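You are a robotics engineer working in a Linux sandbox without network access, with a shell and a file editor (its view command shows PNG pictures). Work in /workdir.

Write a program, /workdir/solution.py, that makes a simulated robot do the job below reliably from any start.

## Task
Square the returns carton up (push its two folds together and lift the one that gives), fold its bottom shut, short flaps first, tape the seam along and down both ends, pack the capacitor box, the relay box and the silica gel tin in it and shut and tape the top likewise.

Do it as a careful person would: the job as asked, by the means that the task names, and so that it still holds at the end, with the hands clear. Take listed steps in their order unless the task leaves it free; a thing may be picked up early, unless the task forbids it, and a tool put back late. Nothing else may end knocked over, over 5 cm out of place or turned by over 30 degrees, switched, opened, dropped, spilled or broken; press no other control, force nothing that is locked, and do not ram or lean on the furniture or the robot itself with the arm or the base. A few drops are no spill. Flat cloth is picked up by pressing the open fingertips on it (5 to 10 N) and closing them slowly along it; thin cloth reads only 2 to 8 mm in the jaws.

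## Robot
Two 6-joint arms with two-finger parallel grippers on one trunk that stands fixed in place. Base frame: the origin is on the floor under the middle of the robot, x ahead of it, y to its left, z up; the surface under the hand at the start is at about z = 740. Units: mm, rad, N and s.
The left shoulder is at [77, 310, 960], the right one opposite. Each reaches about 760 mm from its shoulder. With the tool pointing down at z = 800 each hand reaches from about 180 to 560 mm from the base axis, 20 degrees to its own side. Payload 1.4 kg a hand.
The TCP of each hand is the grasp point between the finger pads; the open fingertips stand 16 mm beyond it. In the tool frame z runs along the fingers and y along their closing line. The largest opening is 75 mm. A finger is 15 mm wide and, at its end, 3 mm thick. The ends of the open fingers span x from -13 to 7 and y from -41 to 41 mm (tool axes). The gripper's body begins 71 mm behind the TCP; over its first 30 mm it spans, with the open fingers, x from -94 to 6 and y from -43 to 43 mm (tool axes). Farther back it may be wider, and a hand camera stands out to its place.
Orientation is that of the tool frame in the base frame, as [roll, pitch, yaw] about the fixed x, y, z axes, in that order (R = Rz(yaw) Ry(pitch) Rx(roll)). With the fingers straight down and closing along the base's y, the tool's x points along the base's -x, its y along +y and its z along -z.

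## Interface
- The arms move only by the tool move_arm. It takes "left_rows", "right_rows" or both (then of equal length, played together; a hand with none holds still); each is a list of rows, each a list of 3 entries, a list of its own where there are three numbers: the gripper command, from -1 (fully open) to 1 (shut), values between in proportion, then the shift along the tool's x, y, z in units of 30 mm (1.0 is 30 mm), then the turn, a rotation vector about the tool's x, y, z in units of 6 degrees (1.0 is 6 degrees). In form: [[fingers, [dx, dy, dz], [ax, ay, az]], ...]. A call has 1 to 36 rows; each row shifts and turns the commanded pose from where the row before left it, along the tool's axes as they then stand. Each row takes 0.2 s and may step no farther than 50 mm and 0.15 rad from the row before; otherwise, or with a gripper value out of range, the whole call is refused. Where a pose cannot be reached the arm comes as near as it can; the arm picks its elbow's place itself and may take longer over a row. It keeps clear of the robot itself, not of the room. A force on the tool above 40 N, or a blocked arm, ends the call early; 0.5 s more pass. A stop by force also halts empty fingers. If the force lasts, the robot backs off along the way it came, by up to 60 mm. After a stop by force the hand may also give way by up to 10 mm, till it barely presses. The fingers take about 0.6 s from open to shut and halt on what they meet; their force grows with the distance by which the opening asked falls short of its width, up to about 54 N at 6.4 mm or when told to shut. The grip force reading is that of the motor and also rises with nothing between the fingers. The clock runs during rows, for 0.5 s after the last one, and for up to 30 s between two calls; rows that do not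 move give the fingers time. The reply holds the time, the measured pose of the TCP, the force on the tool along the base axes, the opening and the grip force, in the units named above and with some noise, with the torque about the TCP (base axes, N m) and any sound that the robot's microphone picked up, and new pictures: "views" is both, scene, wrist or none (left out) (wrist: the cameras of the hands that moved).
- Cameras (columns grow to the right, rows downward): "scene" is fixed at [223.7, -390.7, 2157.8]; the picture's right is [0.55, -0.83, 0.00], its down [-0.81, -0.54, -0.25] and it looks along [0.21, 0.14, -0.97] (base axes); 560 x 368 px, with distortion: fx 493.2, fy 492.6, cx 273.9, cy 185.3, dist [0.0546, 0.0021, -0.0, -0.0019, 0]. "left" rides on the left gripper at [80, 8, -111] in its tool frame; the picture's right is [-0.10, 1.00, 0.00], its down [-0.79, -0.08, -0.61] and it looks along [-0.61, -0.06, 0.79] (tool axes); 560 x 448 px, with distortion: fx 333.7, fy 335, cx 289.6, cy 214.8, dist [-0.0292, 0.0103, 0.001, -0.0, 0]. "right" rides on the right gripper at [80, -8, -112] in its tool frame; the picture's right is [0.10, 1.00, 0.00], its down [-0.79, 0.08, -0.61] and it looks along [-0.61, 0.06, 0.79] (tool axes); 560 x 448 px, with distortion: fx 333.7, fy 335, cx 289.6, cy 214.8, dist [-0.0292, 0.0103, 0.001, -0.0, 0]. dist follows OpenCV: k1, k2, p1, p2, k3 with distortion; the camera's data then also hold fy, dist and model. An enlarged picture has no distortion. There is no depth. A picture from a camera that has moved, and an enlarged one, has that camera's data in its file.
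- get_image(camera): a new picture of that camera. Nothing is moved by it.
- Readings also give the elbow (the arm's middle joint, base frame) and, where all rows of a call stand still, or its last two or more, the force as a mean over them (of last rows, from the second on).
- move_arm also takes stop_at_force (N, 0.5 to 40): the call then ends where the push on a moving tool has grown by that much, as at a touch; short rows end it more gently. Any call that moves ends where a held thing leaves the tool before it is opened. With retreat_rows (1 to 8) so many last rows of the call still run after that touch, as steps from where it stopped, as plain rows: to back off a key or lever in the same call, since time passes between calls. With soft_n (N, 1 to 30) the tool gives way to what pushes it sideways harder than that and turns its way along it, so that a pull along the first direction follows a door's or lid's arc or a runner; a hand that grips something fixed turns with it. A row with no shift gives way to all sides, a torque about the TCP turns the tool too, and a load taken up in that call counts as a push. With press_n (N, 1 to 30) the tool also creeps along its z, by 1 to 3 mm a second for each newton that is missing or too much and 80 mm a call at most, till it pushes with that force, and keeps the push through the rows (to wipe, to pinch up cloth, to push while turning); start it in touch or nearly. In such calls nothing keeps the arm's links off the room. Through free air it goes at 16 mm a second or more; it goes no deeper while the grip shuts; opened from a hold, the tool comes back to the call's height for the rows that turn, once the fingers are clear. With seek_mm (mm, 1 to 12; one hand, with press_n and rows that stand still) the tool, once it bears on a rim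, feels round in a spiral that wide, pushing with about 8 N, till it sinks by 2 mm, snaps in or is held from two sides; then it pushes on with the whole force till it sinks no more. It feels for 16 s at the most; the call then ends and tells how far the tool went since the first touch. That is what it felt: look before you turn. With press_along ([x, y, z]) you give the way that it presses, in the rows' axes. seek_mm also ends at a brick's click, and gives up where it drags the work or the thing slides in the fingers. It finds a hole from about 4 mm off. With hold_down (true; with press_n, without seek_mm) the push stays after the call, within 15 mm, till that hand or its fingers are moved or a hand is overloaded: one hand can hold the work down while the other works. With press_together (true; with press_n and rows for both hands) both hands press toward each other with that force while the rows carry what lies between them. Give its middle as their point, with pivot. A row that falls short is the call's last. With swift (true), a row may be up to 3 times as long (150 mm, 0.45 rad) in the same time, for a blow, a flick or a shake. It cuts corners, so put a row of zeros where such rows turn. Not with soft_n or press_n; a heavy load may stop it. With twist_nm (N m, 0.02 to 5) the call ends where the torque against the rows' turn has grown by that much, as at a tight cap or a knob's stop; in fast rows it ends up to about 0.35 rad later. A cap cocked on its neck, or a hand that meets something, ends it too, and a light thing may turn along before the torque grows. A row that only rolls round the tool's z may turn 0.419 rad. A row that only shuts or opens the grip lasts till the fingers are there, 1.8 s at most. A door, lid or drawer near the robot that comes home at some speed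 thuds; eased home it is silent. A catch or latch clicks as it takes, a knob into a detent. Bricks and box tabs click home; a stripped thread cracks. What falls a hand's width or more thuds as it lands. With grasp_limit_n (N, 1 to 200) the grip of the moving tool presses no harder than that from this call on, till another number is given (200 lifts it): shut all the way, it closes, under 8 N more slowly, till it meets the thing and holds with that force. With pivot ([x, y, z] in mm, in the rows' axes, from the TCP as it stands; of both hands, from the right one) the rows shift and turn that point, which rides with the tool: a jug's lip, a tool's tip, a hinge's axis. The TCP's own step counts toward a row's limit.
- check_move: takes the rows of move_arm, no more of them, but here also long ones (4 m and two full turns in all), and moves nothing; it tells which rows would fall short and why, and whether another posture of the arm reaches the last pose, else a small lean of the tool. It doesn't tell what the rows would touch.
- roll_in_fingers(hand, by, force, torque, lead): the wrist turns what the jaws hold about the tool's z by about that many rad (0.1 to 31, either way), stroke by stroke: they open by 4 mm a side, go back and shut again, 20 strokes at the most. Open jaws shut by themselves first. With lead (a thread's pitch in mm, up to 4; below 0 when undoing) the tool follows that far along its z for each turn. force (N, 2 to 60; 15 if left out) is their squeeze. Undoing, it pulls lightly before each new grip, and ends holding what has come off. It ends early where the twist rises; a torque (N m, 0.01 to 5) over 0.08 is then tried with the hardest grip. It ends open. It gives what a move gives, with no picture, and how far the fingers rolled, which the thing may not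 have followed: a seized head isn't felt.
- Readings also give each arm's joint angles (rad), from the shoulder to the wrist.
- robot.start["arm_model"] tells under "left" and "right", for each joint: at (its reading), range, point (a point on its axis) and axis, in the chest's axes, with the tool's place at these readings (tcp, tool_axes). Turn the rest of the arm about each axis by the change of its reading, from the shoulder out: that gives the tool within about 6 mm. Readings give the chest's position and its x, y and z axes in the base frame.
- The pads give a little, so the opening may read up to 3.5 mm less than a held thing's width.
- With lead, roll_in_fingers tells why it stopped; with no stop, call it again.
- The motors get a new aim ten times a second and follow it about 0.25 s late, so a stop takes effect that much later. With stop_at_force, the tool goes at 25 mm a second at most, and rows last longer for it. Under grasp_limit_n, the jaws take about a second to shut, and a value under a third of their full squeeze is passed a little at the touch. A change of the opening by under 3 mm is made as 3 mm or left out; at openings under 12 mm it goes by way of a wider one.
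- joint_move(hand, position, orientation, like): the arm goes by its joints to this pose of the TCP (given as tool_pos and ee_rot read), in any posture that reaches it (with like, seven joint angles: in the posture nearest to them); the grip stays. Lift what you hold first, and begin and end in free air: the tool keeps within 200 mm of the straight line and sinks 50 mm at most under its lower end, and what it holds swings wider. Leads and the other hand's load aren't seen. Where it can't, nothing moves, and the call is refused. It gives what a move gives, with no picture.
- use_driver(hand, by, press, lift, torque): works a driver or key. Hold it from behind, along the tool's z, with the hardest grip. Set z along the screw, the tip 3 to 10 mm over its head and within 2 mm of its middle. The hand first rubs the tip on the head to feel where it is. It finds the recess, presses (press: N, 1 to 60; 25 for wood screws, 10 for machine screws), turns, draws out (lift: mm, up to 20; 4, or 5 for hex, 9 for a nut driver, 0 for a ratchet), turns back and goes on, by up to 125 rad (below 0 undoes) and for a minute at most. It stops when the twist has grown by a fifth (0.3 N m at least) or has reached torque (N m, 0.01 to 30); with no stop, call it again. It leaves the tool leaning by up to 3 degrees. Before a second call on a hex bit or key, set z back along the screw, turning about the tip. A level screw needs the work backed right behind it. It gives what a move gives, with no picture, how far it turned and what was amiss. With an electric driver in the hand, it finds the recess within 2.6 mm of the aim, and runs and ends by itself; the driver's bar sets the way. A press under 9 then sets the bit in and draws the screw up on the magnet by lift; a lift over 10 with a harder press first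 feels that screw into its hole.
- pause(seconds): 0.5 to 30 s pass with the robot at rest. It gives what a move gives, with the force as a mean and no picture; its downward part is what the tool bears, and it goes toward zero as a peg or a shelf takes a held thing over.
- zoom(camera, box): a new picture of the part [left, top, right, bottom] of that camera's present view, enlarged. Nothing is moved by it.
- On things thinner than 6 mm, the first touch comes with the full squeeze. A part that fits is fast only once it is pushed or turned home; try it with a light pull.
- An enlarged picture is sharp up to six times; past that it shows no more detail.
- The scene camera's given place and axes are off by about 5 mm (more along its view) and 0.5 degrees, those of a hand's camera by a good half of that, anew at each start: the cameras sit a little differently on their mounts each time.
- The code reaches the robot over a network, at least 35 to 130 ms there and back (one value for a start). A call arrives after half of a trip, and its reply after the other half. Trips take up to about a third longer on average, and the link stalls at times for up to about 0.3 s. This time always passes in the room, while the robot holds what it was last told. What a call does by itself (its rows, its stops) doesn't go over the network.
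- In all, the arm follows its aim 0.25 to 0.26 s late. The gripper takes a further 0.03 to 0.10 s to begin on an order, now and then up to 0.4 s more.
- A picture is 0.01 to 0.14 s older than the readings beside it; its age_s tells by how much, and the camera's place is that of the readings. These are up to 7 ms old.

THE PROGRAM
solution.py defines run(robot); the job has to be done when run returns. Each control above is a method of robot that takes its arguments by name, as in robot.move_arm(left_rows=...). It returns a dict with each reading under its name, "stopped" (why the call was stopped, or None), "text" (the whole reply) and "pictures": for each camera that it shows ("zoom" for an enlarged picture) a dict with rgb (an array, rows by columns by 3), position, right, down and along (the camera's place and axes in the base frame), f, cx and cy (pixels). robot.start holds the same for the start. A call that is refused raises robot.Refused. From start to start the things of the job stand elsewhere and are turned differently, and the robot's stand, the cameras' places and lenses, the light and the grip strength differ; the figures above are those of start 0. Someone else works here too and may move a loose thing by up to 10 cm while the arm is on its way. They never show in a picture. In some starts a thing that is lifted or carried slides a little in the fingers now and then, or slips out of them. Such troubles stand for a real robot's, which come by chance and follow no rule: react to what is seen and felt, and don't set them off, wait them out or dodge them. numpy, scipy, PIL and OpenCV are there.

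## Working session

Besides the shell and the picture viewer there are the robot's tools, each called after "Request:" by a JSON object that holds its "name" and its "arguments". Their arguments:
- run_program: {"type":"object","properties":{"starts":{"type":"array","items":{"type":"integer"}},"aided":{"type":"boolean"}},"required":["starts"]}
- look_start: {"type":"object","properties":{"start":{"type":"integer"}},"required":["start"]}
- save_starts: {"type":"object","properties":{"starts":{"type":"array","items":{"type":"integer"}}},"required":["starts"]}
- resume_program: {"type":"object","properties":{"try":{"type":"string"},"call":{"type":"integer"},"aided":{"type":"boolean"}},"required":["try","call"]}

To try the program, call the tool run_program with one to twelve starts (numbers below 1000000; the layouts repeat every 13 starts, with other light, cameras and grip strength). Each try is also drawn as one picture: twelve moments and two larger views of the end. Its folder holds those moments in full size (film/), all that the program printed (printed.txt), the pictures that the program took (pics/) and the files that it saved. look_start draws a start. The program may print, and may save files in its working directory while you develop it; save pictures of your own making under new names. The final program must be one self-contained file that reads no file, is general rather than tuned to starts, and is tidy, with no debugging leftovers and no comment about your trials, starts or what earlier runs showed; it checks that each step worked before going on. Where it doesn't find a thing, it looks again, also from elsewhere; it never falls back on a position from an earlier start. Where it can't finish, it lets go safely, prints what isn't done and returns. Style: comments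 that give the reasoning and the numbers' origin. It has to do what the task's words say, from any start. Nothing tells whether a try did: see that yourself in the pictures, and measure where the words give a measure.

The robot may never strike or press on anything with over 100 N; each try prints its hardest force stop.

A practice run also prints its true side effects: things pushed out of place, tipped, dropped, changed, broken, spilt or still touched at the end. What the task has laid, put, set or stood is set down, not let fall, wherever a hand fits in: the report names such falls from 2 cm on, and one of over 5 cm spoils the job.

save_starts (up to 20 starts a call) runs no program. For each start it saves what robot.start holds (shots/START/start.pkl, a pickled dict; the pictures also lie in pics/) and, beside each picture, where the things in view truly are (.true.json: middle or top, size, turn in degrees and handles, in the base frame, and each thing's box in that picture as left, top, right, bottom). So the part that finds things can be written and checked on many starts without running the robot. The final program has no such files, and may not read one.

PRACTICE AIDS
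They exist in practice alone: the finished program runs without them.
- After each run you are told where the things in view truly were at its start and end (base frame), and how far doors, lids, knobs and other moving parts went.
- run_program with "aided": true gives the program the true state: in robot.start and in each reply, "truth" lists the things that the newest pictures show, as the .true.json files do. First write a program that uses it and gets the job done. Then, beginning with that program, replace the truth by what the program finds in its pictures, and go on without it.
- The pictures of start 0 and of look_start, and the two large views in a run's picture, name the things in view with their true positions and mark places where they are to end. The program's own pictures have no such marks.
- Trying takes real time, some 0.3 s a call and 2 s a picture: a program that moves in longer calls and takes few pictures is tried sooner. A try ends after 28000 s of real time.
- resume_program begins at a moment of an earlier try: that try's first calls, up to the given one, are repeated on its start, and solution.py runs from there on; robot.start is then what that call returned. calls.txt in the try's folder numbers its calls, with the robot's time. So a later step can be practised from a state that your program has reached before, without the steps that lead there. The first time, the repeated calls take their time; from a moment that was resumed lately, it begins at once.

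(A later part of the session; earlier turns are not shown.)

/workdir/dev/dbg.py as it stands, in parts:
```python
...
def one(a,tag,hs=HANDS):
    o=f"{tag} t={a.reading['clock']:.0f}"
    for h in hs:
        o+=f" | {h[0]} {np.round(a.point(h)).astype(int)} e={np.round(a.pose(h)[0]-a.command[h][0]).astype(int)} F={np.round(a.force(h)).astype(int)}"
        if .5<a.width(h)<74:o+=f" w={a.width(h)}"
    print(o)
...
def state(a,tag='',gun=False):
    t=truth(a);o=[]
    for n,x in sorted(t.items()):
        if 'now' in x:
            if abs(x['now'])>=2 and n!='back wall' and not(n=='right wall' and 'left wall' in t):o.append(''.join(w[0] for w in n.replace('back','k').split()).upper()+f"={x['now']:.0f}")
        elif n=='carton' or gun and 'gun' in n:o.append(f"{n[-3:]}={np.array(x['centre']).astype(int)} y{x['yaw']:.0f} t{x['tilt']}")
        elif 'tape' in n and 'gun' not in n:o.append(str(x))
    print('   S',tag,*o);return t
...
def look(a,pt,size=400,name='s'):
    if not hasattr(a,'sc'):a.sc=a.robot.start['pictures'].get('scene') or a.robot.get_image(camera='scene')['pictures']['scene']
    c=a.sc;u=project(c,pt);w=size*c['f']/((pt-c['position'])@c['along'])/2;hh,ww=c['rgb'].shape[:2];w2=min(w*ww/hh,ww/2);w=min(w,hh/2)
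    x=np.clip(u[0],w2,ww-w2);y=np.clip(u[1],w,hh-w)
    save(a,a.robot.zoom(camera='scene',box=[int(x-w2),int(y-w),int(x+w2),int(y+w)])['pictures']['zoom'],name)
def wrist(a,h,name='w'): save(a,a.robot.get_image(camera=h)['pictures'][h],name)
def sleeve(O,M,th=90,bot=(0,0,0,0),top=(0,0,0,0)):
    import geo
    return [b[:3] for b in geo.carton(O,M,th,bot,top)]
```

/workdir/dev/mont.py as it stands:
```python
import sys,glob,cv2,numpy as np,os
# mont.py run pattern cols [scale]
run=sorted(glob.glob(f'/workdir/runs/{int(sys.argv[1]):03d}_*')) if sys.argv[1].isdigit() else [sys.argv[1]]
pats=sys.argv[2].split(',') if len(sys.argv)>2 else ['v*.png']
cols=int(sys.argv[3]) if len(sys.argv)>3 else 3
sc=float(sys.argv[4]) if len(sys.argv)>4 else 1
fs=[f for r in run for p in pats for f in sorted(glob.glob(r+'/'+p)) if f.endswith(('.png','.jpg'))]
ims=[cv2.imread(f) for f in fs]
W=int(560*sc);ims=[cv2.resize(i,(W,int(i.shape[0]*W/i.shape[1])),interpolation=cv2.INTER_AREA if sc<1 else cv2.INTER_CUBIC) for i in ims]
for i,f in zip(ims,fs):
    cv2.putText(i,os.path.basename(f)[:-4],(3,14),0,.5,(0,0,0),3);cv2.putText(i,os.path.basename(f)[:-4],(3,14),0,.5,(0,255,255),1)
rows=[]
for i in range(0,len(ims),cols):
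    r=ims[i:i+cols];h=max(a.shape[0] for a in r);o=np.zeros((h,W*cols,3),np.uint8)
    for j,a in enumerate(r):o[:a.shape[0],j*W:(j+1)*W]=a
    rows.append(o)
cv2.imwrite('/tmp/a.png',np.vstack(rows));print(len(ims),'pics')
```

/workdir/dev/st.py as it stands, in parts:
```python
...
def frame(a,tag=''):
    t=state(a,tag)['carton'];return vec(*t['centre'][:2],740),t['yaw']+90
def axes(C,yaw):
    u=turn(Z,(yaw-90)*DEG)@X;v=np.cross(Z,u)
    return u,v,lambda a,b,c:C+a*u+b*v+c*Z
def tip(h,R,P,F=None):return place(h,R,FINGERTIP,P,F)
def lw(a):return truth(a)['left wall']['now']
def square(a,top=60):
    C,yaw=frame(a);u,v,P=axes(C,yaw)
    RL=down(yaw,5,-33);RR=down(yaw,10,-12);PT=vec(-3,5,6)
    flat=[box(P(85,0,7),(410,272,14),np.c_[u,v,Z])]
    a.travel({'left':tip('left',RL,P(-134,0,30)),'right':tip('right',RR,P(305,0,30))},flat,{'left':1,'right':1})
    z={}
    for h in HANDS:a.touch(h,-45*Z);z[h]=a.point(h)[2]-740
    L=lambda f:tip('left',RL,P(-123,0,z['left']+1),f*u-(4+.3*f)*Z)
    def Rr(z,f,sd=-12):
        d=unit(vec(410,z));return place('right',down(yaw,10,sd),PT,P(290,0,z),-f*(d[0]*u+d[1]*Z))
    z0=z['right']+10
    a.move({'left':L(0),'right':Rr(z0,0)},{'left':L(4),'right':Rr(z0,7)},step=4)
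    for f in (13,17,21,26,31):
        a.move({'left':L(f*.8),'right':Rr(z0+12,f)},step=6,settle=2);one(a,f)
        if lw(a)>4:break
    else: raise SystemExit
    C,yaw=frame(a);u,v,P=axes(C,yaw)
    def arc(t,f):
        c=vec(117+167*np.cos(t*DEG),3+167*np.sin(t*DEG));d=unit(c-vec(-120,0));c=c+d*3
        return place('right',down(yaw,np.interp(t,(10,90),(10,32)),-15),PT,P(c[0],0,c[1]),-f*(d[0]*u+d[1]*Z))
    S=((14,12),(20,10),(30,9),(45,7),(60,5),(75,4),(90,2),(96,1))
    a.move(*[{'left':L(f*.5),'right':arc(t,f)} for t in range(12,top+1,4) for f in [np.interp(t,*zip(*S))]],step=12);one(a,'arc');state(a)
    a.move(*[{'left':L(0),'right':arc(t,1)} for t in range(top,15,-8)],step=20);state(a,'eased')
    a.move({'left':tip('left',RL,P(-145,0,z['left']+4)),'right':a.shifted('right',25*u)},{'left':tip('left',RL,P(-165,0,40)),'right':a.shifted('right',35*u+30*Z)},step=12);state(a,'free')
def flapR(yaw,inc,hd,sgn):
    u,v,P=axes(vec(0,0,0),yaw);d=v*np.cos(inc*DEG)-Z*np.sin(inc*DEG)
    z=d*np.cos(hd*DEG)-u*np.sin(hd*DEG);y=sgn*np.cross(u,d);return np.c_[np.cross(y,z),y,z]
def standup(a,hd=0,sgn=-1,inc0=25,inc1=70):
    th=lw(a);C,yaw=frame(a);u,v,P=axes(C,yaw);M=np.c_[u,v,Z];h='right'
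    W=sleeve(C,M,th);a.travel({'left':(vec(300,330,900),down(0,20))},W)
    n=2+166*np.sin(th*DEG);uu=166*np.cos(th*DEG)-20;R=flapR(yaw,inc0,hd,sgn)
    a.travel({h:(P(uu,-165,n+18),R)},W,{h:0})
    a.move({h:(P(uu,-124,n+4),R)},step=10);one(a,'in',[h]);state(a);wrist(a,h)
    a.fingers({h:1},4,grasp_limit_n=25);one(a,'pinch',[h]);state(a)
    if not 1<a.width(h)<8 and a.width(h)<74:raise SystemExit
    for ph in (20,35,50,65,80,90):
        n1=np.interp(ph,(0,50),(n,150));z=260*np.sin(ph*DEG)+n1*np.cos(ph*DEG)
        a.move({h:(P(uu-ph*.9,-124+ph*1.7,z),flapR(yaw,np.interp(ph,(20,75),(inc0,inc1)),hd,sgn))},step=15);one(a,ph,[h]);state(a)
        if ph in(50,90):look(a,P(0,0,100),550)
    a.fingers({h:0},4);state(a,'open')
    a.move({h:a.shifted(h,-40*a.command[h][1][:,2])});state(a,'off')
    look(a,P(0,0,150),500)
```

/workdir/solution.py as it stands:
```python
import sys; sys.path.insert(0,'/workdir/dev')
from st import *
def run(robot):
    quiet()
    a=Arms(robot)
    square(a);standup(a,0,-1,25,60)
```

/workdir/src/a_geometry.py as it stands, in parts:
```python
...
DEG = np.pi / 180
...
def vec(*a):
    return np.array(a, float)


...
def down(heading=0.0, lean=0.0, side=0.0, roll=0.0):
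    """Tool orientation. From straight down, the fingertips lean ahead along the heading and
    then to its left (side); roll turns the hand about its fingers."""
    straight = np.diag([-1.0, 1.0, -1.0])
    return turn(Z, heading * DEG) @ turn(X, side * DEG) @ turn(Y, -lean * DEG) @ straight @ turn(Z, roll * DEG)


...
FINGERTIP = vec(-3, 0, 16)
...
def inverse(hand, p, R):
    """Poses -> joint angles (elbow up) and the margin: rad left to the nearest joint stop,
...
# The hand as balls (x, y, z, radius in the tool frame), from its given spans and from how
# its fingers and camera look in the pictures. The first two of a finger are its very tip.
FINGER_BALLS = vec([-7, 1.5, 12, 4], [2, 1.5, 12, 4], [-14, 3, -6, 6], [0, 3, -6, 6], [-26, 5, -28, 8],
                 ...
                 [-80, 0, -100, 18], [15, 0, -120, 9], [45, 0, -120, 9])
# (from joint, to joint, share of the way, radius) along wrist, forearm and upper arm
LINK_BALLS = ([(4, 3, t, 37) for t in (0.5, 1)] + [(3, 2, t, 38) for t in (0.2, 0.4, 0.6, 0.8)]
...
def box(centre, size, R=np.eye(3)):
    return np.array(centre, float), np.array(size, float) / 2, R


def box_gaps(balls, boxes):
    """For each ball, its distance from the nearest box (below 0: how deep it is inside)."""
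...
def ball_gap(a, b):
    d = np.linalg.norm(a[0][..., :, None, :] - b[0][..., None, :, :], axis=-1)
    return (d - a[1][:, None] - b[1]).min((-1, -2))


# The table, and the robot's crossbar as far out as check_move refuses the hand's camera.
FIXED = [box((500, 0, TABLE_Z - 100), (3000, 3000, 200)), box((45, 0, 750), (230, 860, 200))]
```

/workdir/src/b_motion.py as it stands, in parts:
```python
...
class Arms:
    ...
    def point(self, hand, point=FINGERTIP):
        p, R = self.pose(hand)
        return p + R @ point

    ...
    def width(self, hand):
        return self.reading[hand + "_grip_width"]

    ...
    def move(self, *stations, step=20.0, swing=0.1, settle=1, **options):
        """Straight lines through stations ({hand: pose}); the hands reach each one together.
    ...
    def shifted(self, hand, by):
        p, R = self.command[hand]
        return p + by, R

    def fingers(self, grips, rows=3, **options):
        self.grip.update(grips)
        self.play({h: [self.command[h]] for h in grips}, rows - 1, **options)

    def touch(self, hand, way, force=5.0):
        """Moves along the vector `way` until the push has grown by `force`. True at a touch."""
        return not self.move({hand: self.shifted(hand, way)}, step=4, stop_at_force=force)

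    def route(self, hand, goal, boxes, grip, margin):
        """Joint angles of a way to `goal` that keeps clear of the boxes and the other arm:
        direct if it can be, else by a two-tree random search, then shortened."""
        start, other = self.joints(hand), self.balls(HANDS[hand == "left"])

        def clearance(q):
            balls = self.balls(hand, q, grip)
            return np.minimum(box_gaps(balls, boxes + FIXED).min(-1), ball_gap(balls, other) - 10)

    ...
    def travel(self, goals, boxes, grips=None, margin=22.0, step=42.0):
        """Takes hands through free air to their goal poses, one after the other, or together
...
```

Request:
{"name": "run_program", "arguments": {"starts": [6], "aided": true}}

```text
start 6: the program crashed; ended at 33 s after 22 calls; force stops 0; side effects: w carton back bottom is still touched; picture: runs/031_start6/film.png
truly, at the start (base frame, mm): returns carton middle [491.0, -7.0, 742.0], turned -85.0 degrees; capacitor box middle [599.0, 328.0, 769.0], turned -21.0 degrees; returns carton inside top [446.0, -11.0, 828.0], turned -85.0 degrees; relay box middle [494.0, 263.0, 766.0], turned -79.0 degrees; silica gel tin middle [611.0, 190.0, 769.0], turned -178.0 degrees; returns carton front bottom flap middle [397.0, -15.0, 742.0], turned to 0.0 degrees (shut 90.0, open 0.0); returns carton left bottom flap middle [398.0, 21.0, 749.0], turned to 0.0 degrees (shut 90.0, open 0.0); returns carton back bottom flap middle [412.0, -184.0, 752.0], turned to 0.0 degrees (shut 90.0, open 0.0); returns carton left wall middle [488.0, 28.0, 749.0], turned to 2.0 degrees (shut 90.0, open 0.0); returns carton back wall middle [505.0, -176.0, 752.0], turned to 178.0 degrees (shut 90.0, open 0.0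); returns carton left top flap middle [578.0, 36.0, 749.0], turned to 0.0 degrees (shut 90.0, open 0.0); returns carton front top flap middle [584.0, 1.0, 742.0], turned to 0.0 degrees (shut 90.0, open 0.0); returns board middle [492.0, 263.0, 744.0], turned -79.0 degrees; returns carton back top flap middle [599.0, -168.0, 752.0], turned to 0.0 degrees (shut 90.0, open 0.0)
truly, at the end (base frame, mm): returns carton middle [487.0, 8.0, 742.0], turned -86.0 degrees; capacitor box middle [599.0, 328.0, 769.0], turned -21.0 degrees; returns carton inside top [442.0, 5.0, 828.0], turned -86.0 degrees; relay box middle [494.0, 263.0, 766.0], turned -79.0 degrees; silica gel tin middle [611.0, 190.0, 769.0], turned -178.0 degrees; returns carton back bottom flap middle [406.0, -167.0, 767.0], turned to 0.2 degrees (shut 90.0, open 0.0); returns carton right bottom flap middle [412.0, -202.0, 752.0], turned to -0.0 degrees (shut 90.0, open 0.0); returns carton back wall middle [499.0, -160.0, 767.0], turned to 172.8 degrees (shut 90.0, open 0.0); returns carton front bottom flap middle [393.0, 1.0, 742.0], turned to 0.1 degrees (shut 90.0, open 0.0); returns carton left bottom flap middle [394.0, 37.0, 756.0], turned to 0.0 degrees (shut 90.0, open 0.0); returns carton back top flap middle [593.0, -153.0, 767.0], turned to 0.0 degrees (shut 90.0, open 0.0); returns carton left wall middle [484.0, 44.0, 756.0], turned to 7.2 degrees (shut 90.0, open 0.0); returns board middle [492.0, 263.0, 744.0], turned -79.0 degrees; returns carton front top flap middle [580.0, 15.0, 742.0], turned to 0.0 degrees (shut 90.0, open 0.0); returns carton left top flap middle [574.0, 51.0, 756.0], turned to 0.0 degrees (shut 90.0, open 0.0); red tape gun middle [496.0, -468.0, 769.0], turned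 -12.0 degrees
truly, parts that move: returns carton front bottom flap turns from 90 (shut) to 0 (open) degrees: 0 at the start, 0 to 0.1 on the way, 0.1 at the end; returns carton left bottom flap turns from 90 (shut) to 0 (open) degrees: 0 at the start, 0 to 0 on the way, 0 at the end; returns carton back bottom flap turns from 90 (shut) to 0 (open) degrees: 0 at the start, 0 to 0.2 on the way, 0.2 at the end; returns carton left wall turns from 90 (shut) to 0 (open) degrees: 2 at the start, 2 to 54 on the way, 7.2 at the end; returns carton back wall turns from 90 (shut) to 0 (open) degrees: 178 at the start, 126 to 178 on the way, 172.8 at the end; returns carton left top flap turns from 90 (shut) to 0 (open) degrees: 0 at the start, 0 to 0 on the way, 0 at the end; returns carton front top flap turns from 90 (shut) to 0 (open) degrees: 0 at the start, 0 to 0 on the way, 0 at the end; returns carton back top flap turns from 90 (shut) to 0 (open) degrees: 0 at the start, 0 to 0 on the way, 0 at the end
Traceback (most recent call last):
  File "solution.py", line 6, in run
    square(a);standup(a,0,-1,25,60)
              ~~~~~~~^^^^^^^^^^^^^^
  File "/workdir/dev/st.py", line 40, in standup
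    a.travel({h:(P(uu,-165,n+18),R)},W,{h:0})
    ~~~~~~~~^^^^^^^^^^^^^^^^^^^^^^^^^^^^^^^^^
  File "/workdir/src/b_motion.py", line 174, in travel
    raise Trouble("an arm was stopped on its way")
dbg.Trouble: an arm was stopped on its way
```

```bash
cd /workdir; cut -c1-160 runs/031_*/out.txt; python3 dev/mont.py 31 'v*.png' 2 1 2>&1 | tail -1
```

```text
   S  ton=[491  -7 742] y-85 t0 LW=2
13 t=13 | l [477 121 742] e=[ 2 20 -5] F=[ 1 14 12] | r [ 518 -281  751] e=[  3 -24  -1] F=[ 1 -7 -1]
17 t=15 | l [477 120 742] e=[ 3 25 -8] F=[-2 16  7] | r [ 517 -280  752] e=[  4 -36   0] F=[  1 -12   0]
21 t=16 | l [476 118 742] e=[  4  29 -11] F=[-1 20 10] | r [ 516 -279  751] e=[  5 -48  -2] F=[  3 -15   0]
   S  ton=[489   4 742] y-85 t0 LW=5
arc t=20 | l [477 128 741] e=[0 1 2] F=[-3  2  3] | r [ 509 -208  881] e=[  1 -18   3] F=[ 2 -4  5]
   S  ton=[487   8 742] y-85 t0 LW=54
   S eased ton=[487   9 742] y-85 t0 LW=13
   S free ton=[487   9 742] y-85 t0 LW=13
   S  ton=[487   9 742] y-85 t0 LW=13
WARN hits right -4 ball 31 row 16 of 17
   | right hand out of reach, approached as far as the arm can: row 17 (row 17: the arm would meet the robot's body; short by 20.0 mm and 0.07 rad)
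ValueError: need at least one array to concatenate
```

```bash
cd /workdir; python3 - <<'E'
s=open('/workdir/src/a_geometry.py').read()
s=s.replace("box((45, 0, 750), (230, 860, 200))","box((48, 0, 755), (236, 860, 210))")
open('/workdir/src/a_geometry.py','w').write(s)
s=open('/workdir/src/b_motion.py').read()
s=s.replace('''    def route(self''','''    def room(self, hand, p, R, boxes, grip=None, other=None):
        """How comfortable poses are, in mm: the least of the clearance (the fingertips, which
        are to touch things, aside) and the reach margin, with 0.01 rad counted as 1 mm."""
        q, spare = inverse(hand, p, R)
        balls = self.balls(hand, q, grip)
        room = np.minimum(np.delete(box_gaps(balls, boxes + FIXED), FINGERTIP_BALLS, -1).min(-1), 100 * spare)
        return room if other is None else np.minimum(room, ball_gap(balls, other) - 10)

    def best_turn(self, hand, turns, places, boxes, point=FINGERTIP, grip=None, other=None, enough=20.0):
        """Of the orientations `turns`, the one with most room at all the places of a tool
        point. Among those with enough room, the earlier in the list is preferred."""
        R = np.broadcast_to(np.array(turns)[:, None], (len(turns), len(places), 3, 3))
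        room = self.room(hand, np.array(places) - R @ point, R, boxes, grip, other).min(1)
        best = np.argmax(np.minimum(room, enough))
        return turns[best], room[best]

    def route(self''')
open('/workdir/src/b_motion.py','w').write(s)
s=open('/workdir/src/a_geometry.py').read()
s=s.replace("# (from joint, to joint","FINGERTIP_BALLS = [0, 1, 2, 3, 10, 11, 12, 13]\n# (from joint, to joint").replace("The first two of a finger are its very tip.","The first four of a finger are its tip.")
open('/workdir/src/a_geometry.py','w').write(s)
s=open('/workdir/dev/st.py').read()
a=s.index("    S=((14,12)");b=s.index("def flapR")
s=s[:a]+'''    a.move({'left':L(10),'right':arc(14,12)},{'left':L(0),'right':arc(13,0)},step=12);one(a,'eased');state(a)
    t0=a.point('left');ul=(t0-C)@u
    a.move(*[{'left':tip('left',RL,P(ul+du,0,z['left']+dz))} for du,dz in((-3,1),(-3,14),(9,14))],step=8)
    L2=lambda f,N:tip('left',RL,P(ul+9,0,z['left']+8),f*u-N*Z)
    a.move({'left':L2(0,6)},step=4);one(a,'reseat');state(a)
    S=((14,8),(20,7),(30,6),(45,5),(60,4),(75,3),(90,2),(96,1))
    for lo,hi in((13,47),(49,97)):
        a.move(*[{'left':L2(f*.5 if t<80 else 0,np.interp(t,(30,80),(6,0))),'right':arc(t,f)} for t in range(lo,hi,3) for f in [np.interp(t,*zip(*S))]],step=12);one(a,'arc');state(a)
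    a.move({'left':tip('left',RL,P(-150,0,z['left']+10))},{'left':tip('left',RL,P(-165,0,40))},step=12)
    if 10!=lw(a)<75:state(a);raise SystemExit
    C,yaw=frame(a);u,v,P=axes(C,yaw);M=np.c_[u,v,Z];W=sleeve(C,M)
    R,m=a.best_turn('left',[down(yaw+hd,ln) for ln in(20,30,40,50) for hd in(-60,-75,-45,-90,-30)],[P(-85,10,170),P(-85,10,200)],W,other=a.balls('right'));print('! roof',m)
    a.travel({'left':tip('left',R,P(-85,10,195))},W)
    a.touch('left',-40*Z,3);one(a,'roof');a.move({'left':a.shifted('left',-2*Z)});one(a,'roof');state(a)
    a.move({'right':a.shifted('right',25*u+15*Z)});state(a,'right off')
'''+s[b:]
a=s.index("    th=lw(a);C,yaw");b=s.index("    a.fingers({h:0},4)")
s=s[:a]+'''    C,yaw=frame(a);u,v,P=axes(C,yaw);M=np.c_[u,v,Z];h='right'
    W=sleeve(C,M);n=170;uu=0;R=flapR(yaw,inc0,hd,sgn)
    a.travel({h:(P(uu,-168,n+12),R)},W,{h:-.2})
    a.move({h:(P(uu,-122,n+5),R)},step=10);one(a,'in',[h]);state(a)
    a.fingers({h:1},4,grasp_limit_n=25);one(a,'pinch',[h]);state(a);wrist(a,h)
    if not 1<a.width(h)<8 and a.width(h)<74:raise SystemExit
    a.move({'left':a.shifted('left',30*Z-30*u)});state(a,'left off')
    a.travel({'left':(vec(330,330,930),down(0,20))},W)
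    for ph in (20,35,50,65,80,90):
        z=260*np.sin(ph*DEG)+n*np.cos(ph*DEG)
        a.move({h:(P(uu,-122+ph*1.7,z),flapR(yaw,np.interp(ph,(10,70),(inc0,inc1)),hd,sgn))},step=15);one(a,ph,[h]);state(a)
        if ph in(50,90):look(a,P(0,0,100),550)
'''+s[b:]
open('/workdir/dev/st.py','w').write(s)
E
sed -i 's/standup(a,0,-1,25,60)/standup(a,20,-1,15,68)/' solution.py; python3 dev/mock.py 6
```

```text
! roof 29.10511776651549   after arc t=27 | l [481 11
mock end    S open ton=[491  -7 742] y-
```

```bash
cd /workdir; ls; ls runs | tail -5; cat solution.py; cat src/a_geometry.py
```

```text
dev
pics
runs
shots
solution.py
src
start0
027_start6
028_start6
029_start6
030_start6
031_start6
import sys; sys.path.insert(0,'/workdir/dev')
from st import *
def run(robot):
    quiet()
    a=Arms(robot)
    square(a);standup(a,20,-1,15,68)
import itertools

import cv2
import numpy as np
from scipy.optimize import least_squares, minimize
from scipy.spatial.transform import Rotation

# ----------------------------------------------------------------------------- geometry
# Lengths are in mm, forces in N. Joint angles are in rad, all other angles in degrees.
X, Y, Z = np.eye(3)
DEG = np.pi / 180
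HANDS = ("left", "right")
SIDE = {"left": 1, "right": -1}
TABLE_Z = 740.0


def vec(*a):
    return np.array(a, float)


def unit(v):
    return v / np.linalg.norm(v)


def turn(axis, rad):
    """Rotation matrices about a unit axis, for one angle or an array of them."""
    k = np.array([[0, -axis[2], axis[1]], [axis[2], 0, -axis[0]], [-axis[1], axis[0], 0]])
    a = np.asarray(rad, float)[..., None, None]
    return np.eye(3) + np.sin(a) * k + (1 - np.cos(a)) * (k @ k)


def rotvec(R):
    return Rotation.from_matrix(R).as_rotvec()


def wrap(degrees, period=360):
    return (degrees + period / 2) % period - period / 2


def down(heading=0.0, lean=0.0, side=0.0, roll=0.0):
    """Tool orientation. From straight down, the fingertips lean ahead along the heading and
    then to its left (side); roll turns the hand about its fingers."""
    straight = np.diag([-1.0, 1.0, -1.0])
    return turn(Z, heading * DEG) @ turn(X, side * DEG) @ turn(Y, -lean * DEG) @ straight @ turn(Z, roll * DEG)


# ----------------------------------------------------------------------------- the arms
# Link lengths and joint ranges are those of robot.start["arm_model"], written as a base
# yaw, three pitch joints, a wrist yaw and a wrist roll.
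UPPER, FORE, WRIST = 264.0, vec(245, 0, 60), 74.0
FLANGE_TO_TCP = vec(44, 0, 166.3)
TOOL_AHEAD = np.array([[0, 0, 1], [0, 1, 0], [-1, 0, 0]], float)
LOW = vec(-2.58, -1.536, 0.035, -1.536, -1.536, -2.059)
HIGH = vec(2.58, 2.059, 3.054, 1.536, 1.536, 2.059)
# Joint stiffness in N m/rad, from the lag of the tool behind its command under known pushes.
STIFFNESS = vec(280, 350, 350, 30, 11.5, 9)
FINGERTIP = vec(-3, 0, 16)


def shoulder(hand):
    return vec(60, 300 * SIDE[hand], 960)


def forward(hand, q):
    """Joint angles (..., 6) -> TCP, tool axes, a point on each joint's axis, those axes."""
    R1 = turn(Z, q[..., 0])
    p2 = shoulder(hand) + R1 @ vec(20, 0, 0)
    R2 = R1 @ turn(Y, q[..., 1])
    p3 = p2 + R2 @ (UPPER * Z)
    R3 = R2 @ turn(Y, q[..., 2] - np.pi / 2)
    p4 = p3 + R3 @ FORE
    R4 = R3 @ turn(Y, q[..., 3])
    p5 = p4 + R4 @ (WRIST * X)
    R5 = R4 @ turn(Z, q[..., 4])
    R = R5 @ turn(X, q[..., 5]) @ TOOL_AHEAD
    points = [shoulder(hand), p2, p3, p4, p5, p5]
    return p5 + R @ FLANGE_TO_TCP, R, points, [Z, R1 @ Y, R1 @ Y, R1 @ Y, R4 @ Z, R5 @ X]


def inverse(hand, p, R):
    """Poses -> joint angles (elbow up) and the margin: rad left to the nearest joint stop,
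    or the spare reach in units of 200 mm. Below 0 the pose is out of reach."""
    w = p - R @ FLANGE_TO_TCP - shoulder(hand)
    base = np.arctan2(w[..., 1], w[..., 0])
    M = turn(Z, -base) @ R @ TOOL_AHEAD.T
    pitch = np.arctan2(-M[..., 2, 0], M[..., 0, 0])
    yaw = np.arcsin(np.clip(M[..., 1, 0], -1, 1))
    roll = np.arctan2(-M[..., 1, 2], M[..., 1, 1])
    x = np.hypot(w[..., 0], w[..., 1]) - WRIST * np.cos(pitch) - 20
    z = w[..., 2] + WRIST * np.sin(pitch)
    reach, fore = np.hypot(x, z), np.linalg.norm(FORE)
    bend = np.arccos(np.clip((reach ** 2 - UPPER ** 2 - fore ** 2) / (2 * UPPER * fore), -1, 1))
    lift = np.arctan2(x, z) - np.arctan2(fore * np.sin(bend), UPPER + fore * np.cos(bend))
    elbow = bend + np.arctan2(FORE[2], FORE[0])
    q = np.stack([base, lift, elbow, wrap(pitch - lift - elbow + np.pi / 2, 2 * np.pi), yaw, roll], -1)
    return q, np.minimum(np.minimum(q - LOW, HIGH - q).min(-1), (UPPER + fore - reach) / 200)


def place(hand, R, point, where, force=None):
    """The command that brings a point of the tool to a place. With a force, the command lies
    so far beyond that the soft joints push with it there."""
    p = where - R @ point
    if force is None:
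        return p, R
    q = inverse(hand, p, R)[0]
    points, axes = forward(hand, q)[2:]
    torque = np.array([np.cross(a, (where - o) / 1000) @ force for a, o in zip(axes, points)])
    return forward(hand, q + torque / STIFFNESS)[:2]


# ----------------------------------------------------------------------------- clearances
# The hand as balls (x, y, z, radius in the tool frame), from its given spans and from how
# its fingers and camera look in the pictures. The first four of a finger are its tip.
FINGER_BALLS = vec([-7, 1.5, 12, 4], [2, 1.5, 12, 4], [-14, 3, -6, 6], [0, 3, -6, 6], [-26, 5, -28, 8],
                   [-3, 7, -28, 9], [-50, 9, -50, 10], [-25, 10, -52, 13], [-5, 11, -52, 13], [-80, 10, -62, 12])
BODY_BALLS = vec(*[[x, y, -78, 14] for x in (-80, -44, -8) for y in (-32, 0, 32)],
                 *[[-44, 0, z, 31] for z in (-105, -135, -165)],
                 [-80, 0, -100, 18], [15, 0, -120, 9], [45, 0, -120, 9])
FINGERTIP_BALLS = [0, 1, 2, 3, 10, 11, 12, 13]
# (from joint, to joint, share of the way, radius) along wrist, forearm and upper arm
LINK_BALLS = ([(4, 3, t, 37) for t in (0.5, 1)] + [(3, 2, t, 38) for t in (0.2, 0.4, 0.6, 0.8)]
              + [(3, 2, 1, 48)] + [(2, 1, t, 44) for t in (0.3, 0.6, 0.9)])


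def hand_balls(hand, grip):
    finger = FINGER_BALLS + vec(0, 18.75 * (1 - grip), 0, 0)
    return np.vstack([finger, finger * vec(1, -1, 1, 1), BODY_BALLS, [84, 8 * SIDE[hand], -117, 22]])


def arm_balls(hand, q, tool_balls):
    """Centres (..., n, 3) and radii of the balls that stand for an arm with its hand."""
    p, R, joints, _ = forward(hand, q)
    tool = p[..., None, :] + tool_balls[:, :3] @ np.swapaxes(R, -1, -2)
    links = np.stack([joints[a] + (joints[b] - joints[a]) * t for a, b, t, _ in LINK_BALLS], -2)
    return np.concatenate([tool, links], -2), np.r_[tool_balls[:, 3], [r for *_, r in LINK_BALLS]]


def box(centre, size, R=np.eye(3)):
    return np.array(centre, float), np.array(size, float) / 2, R


def box_gaps(balls, boxes):
    """For each ball, its distance from the nearest box (below 0: how deep it is inside)."""
    centres, radii = balls
    gaps = np.full(centres.shape[:-1], 1e3)
    for centre, half, R in boxes:
        d = np.abs((centres - centre) @ R) - half
        gaps = np.minimum(gaps, np.linalg.norm(np.maximum(d, 0), axis=-1) + np.minimum(d.max(-1), 0))
    return gaps - radii


def ball_gap(a, b):
    d = np.linalg.norm(a[0][..., :, None, :] - b[0][..., None, :, :], axis=-1)
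    return (d - a[1][:, None] - b[1]).min((-1, -2))


# The table, and the robot's crossbar as far out as check_move refuses the hand's camera.
FIXED = [box((500, 0, TABLE_Z - 100), (3000, 3000, 200)), box((48, 0, 755), (236, 860, 210))]
```

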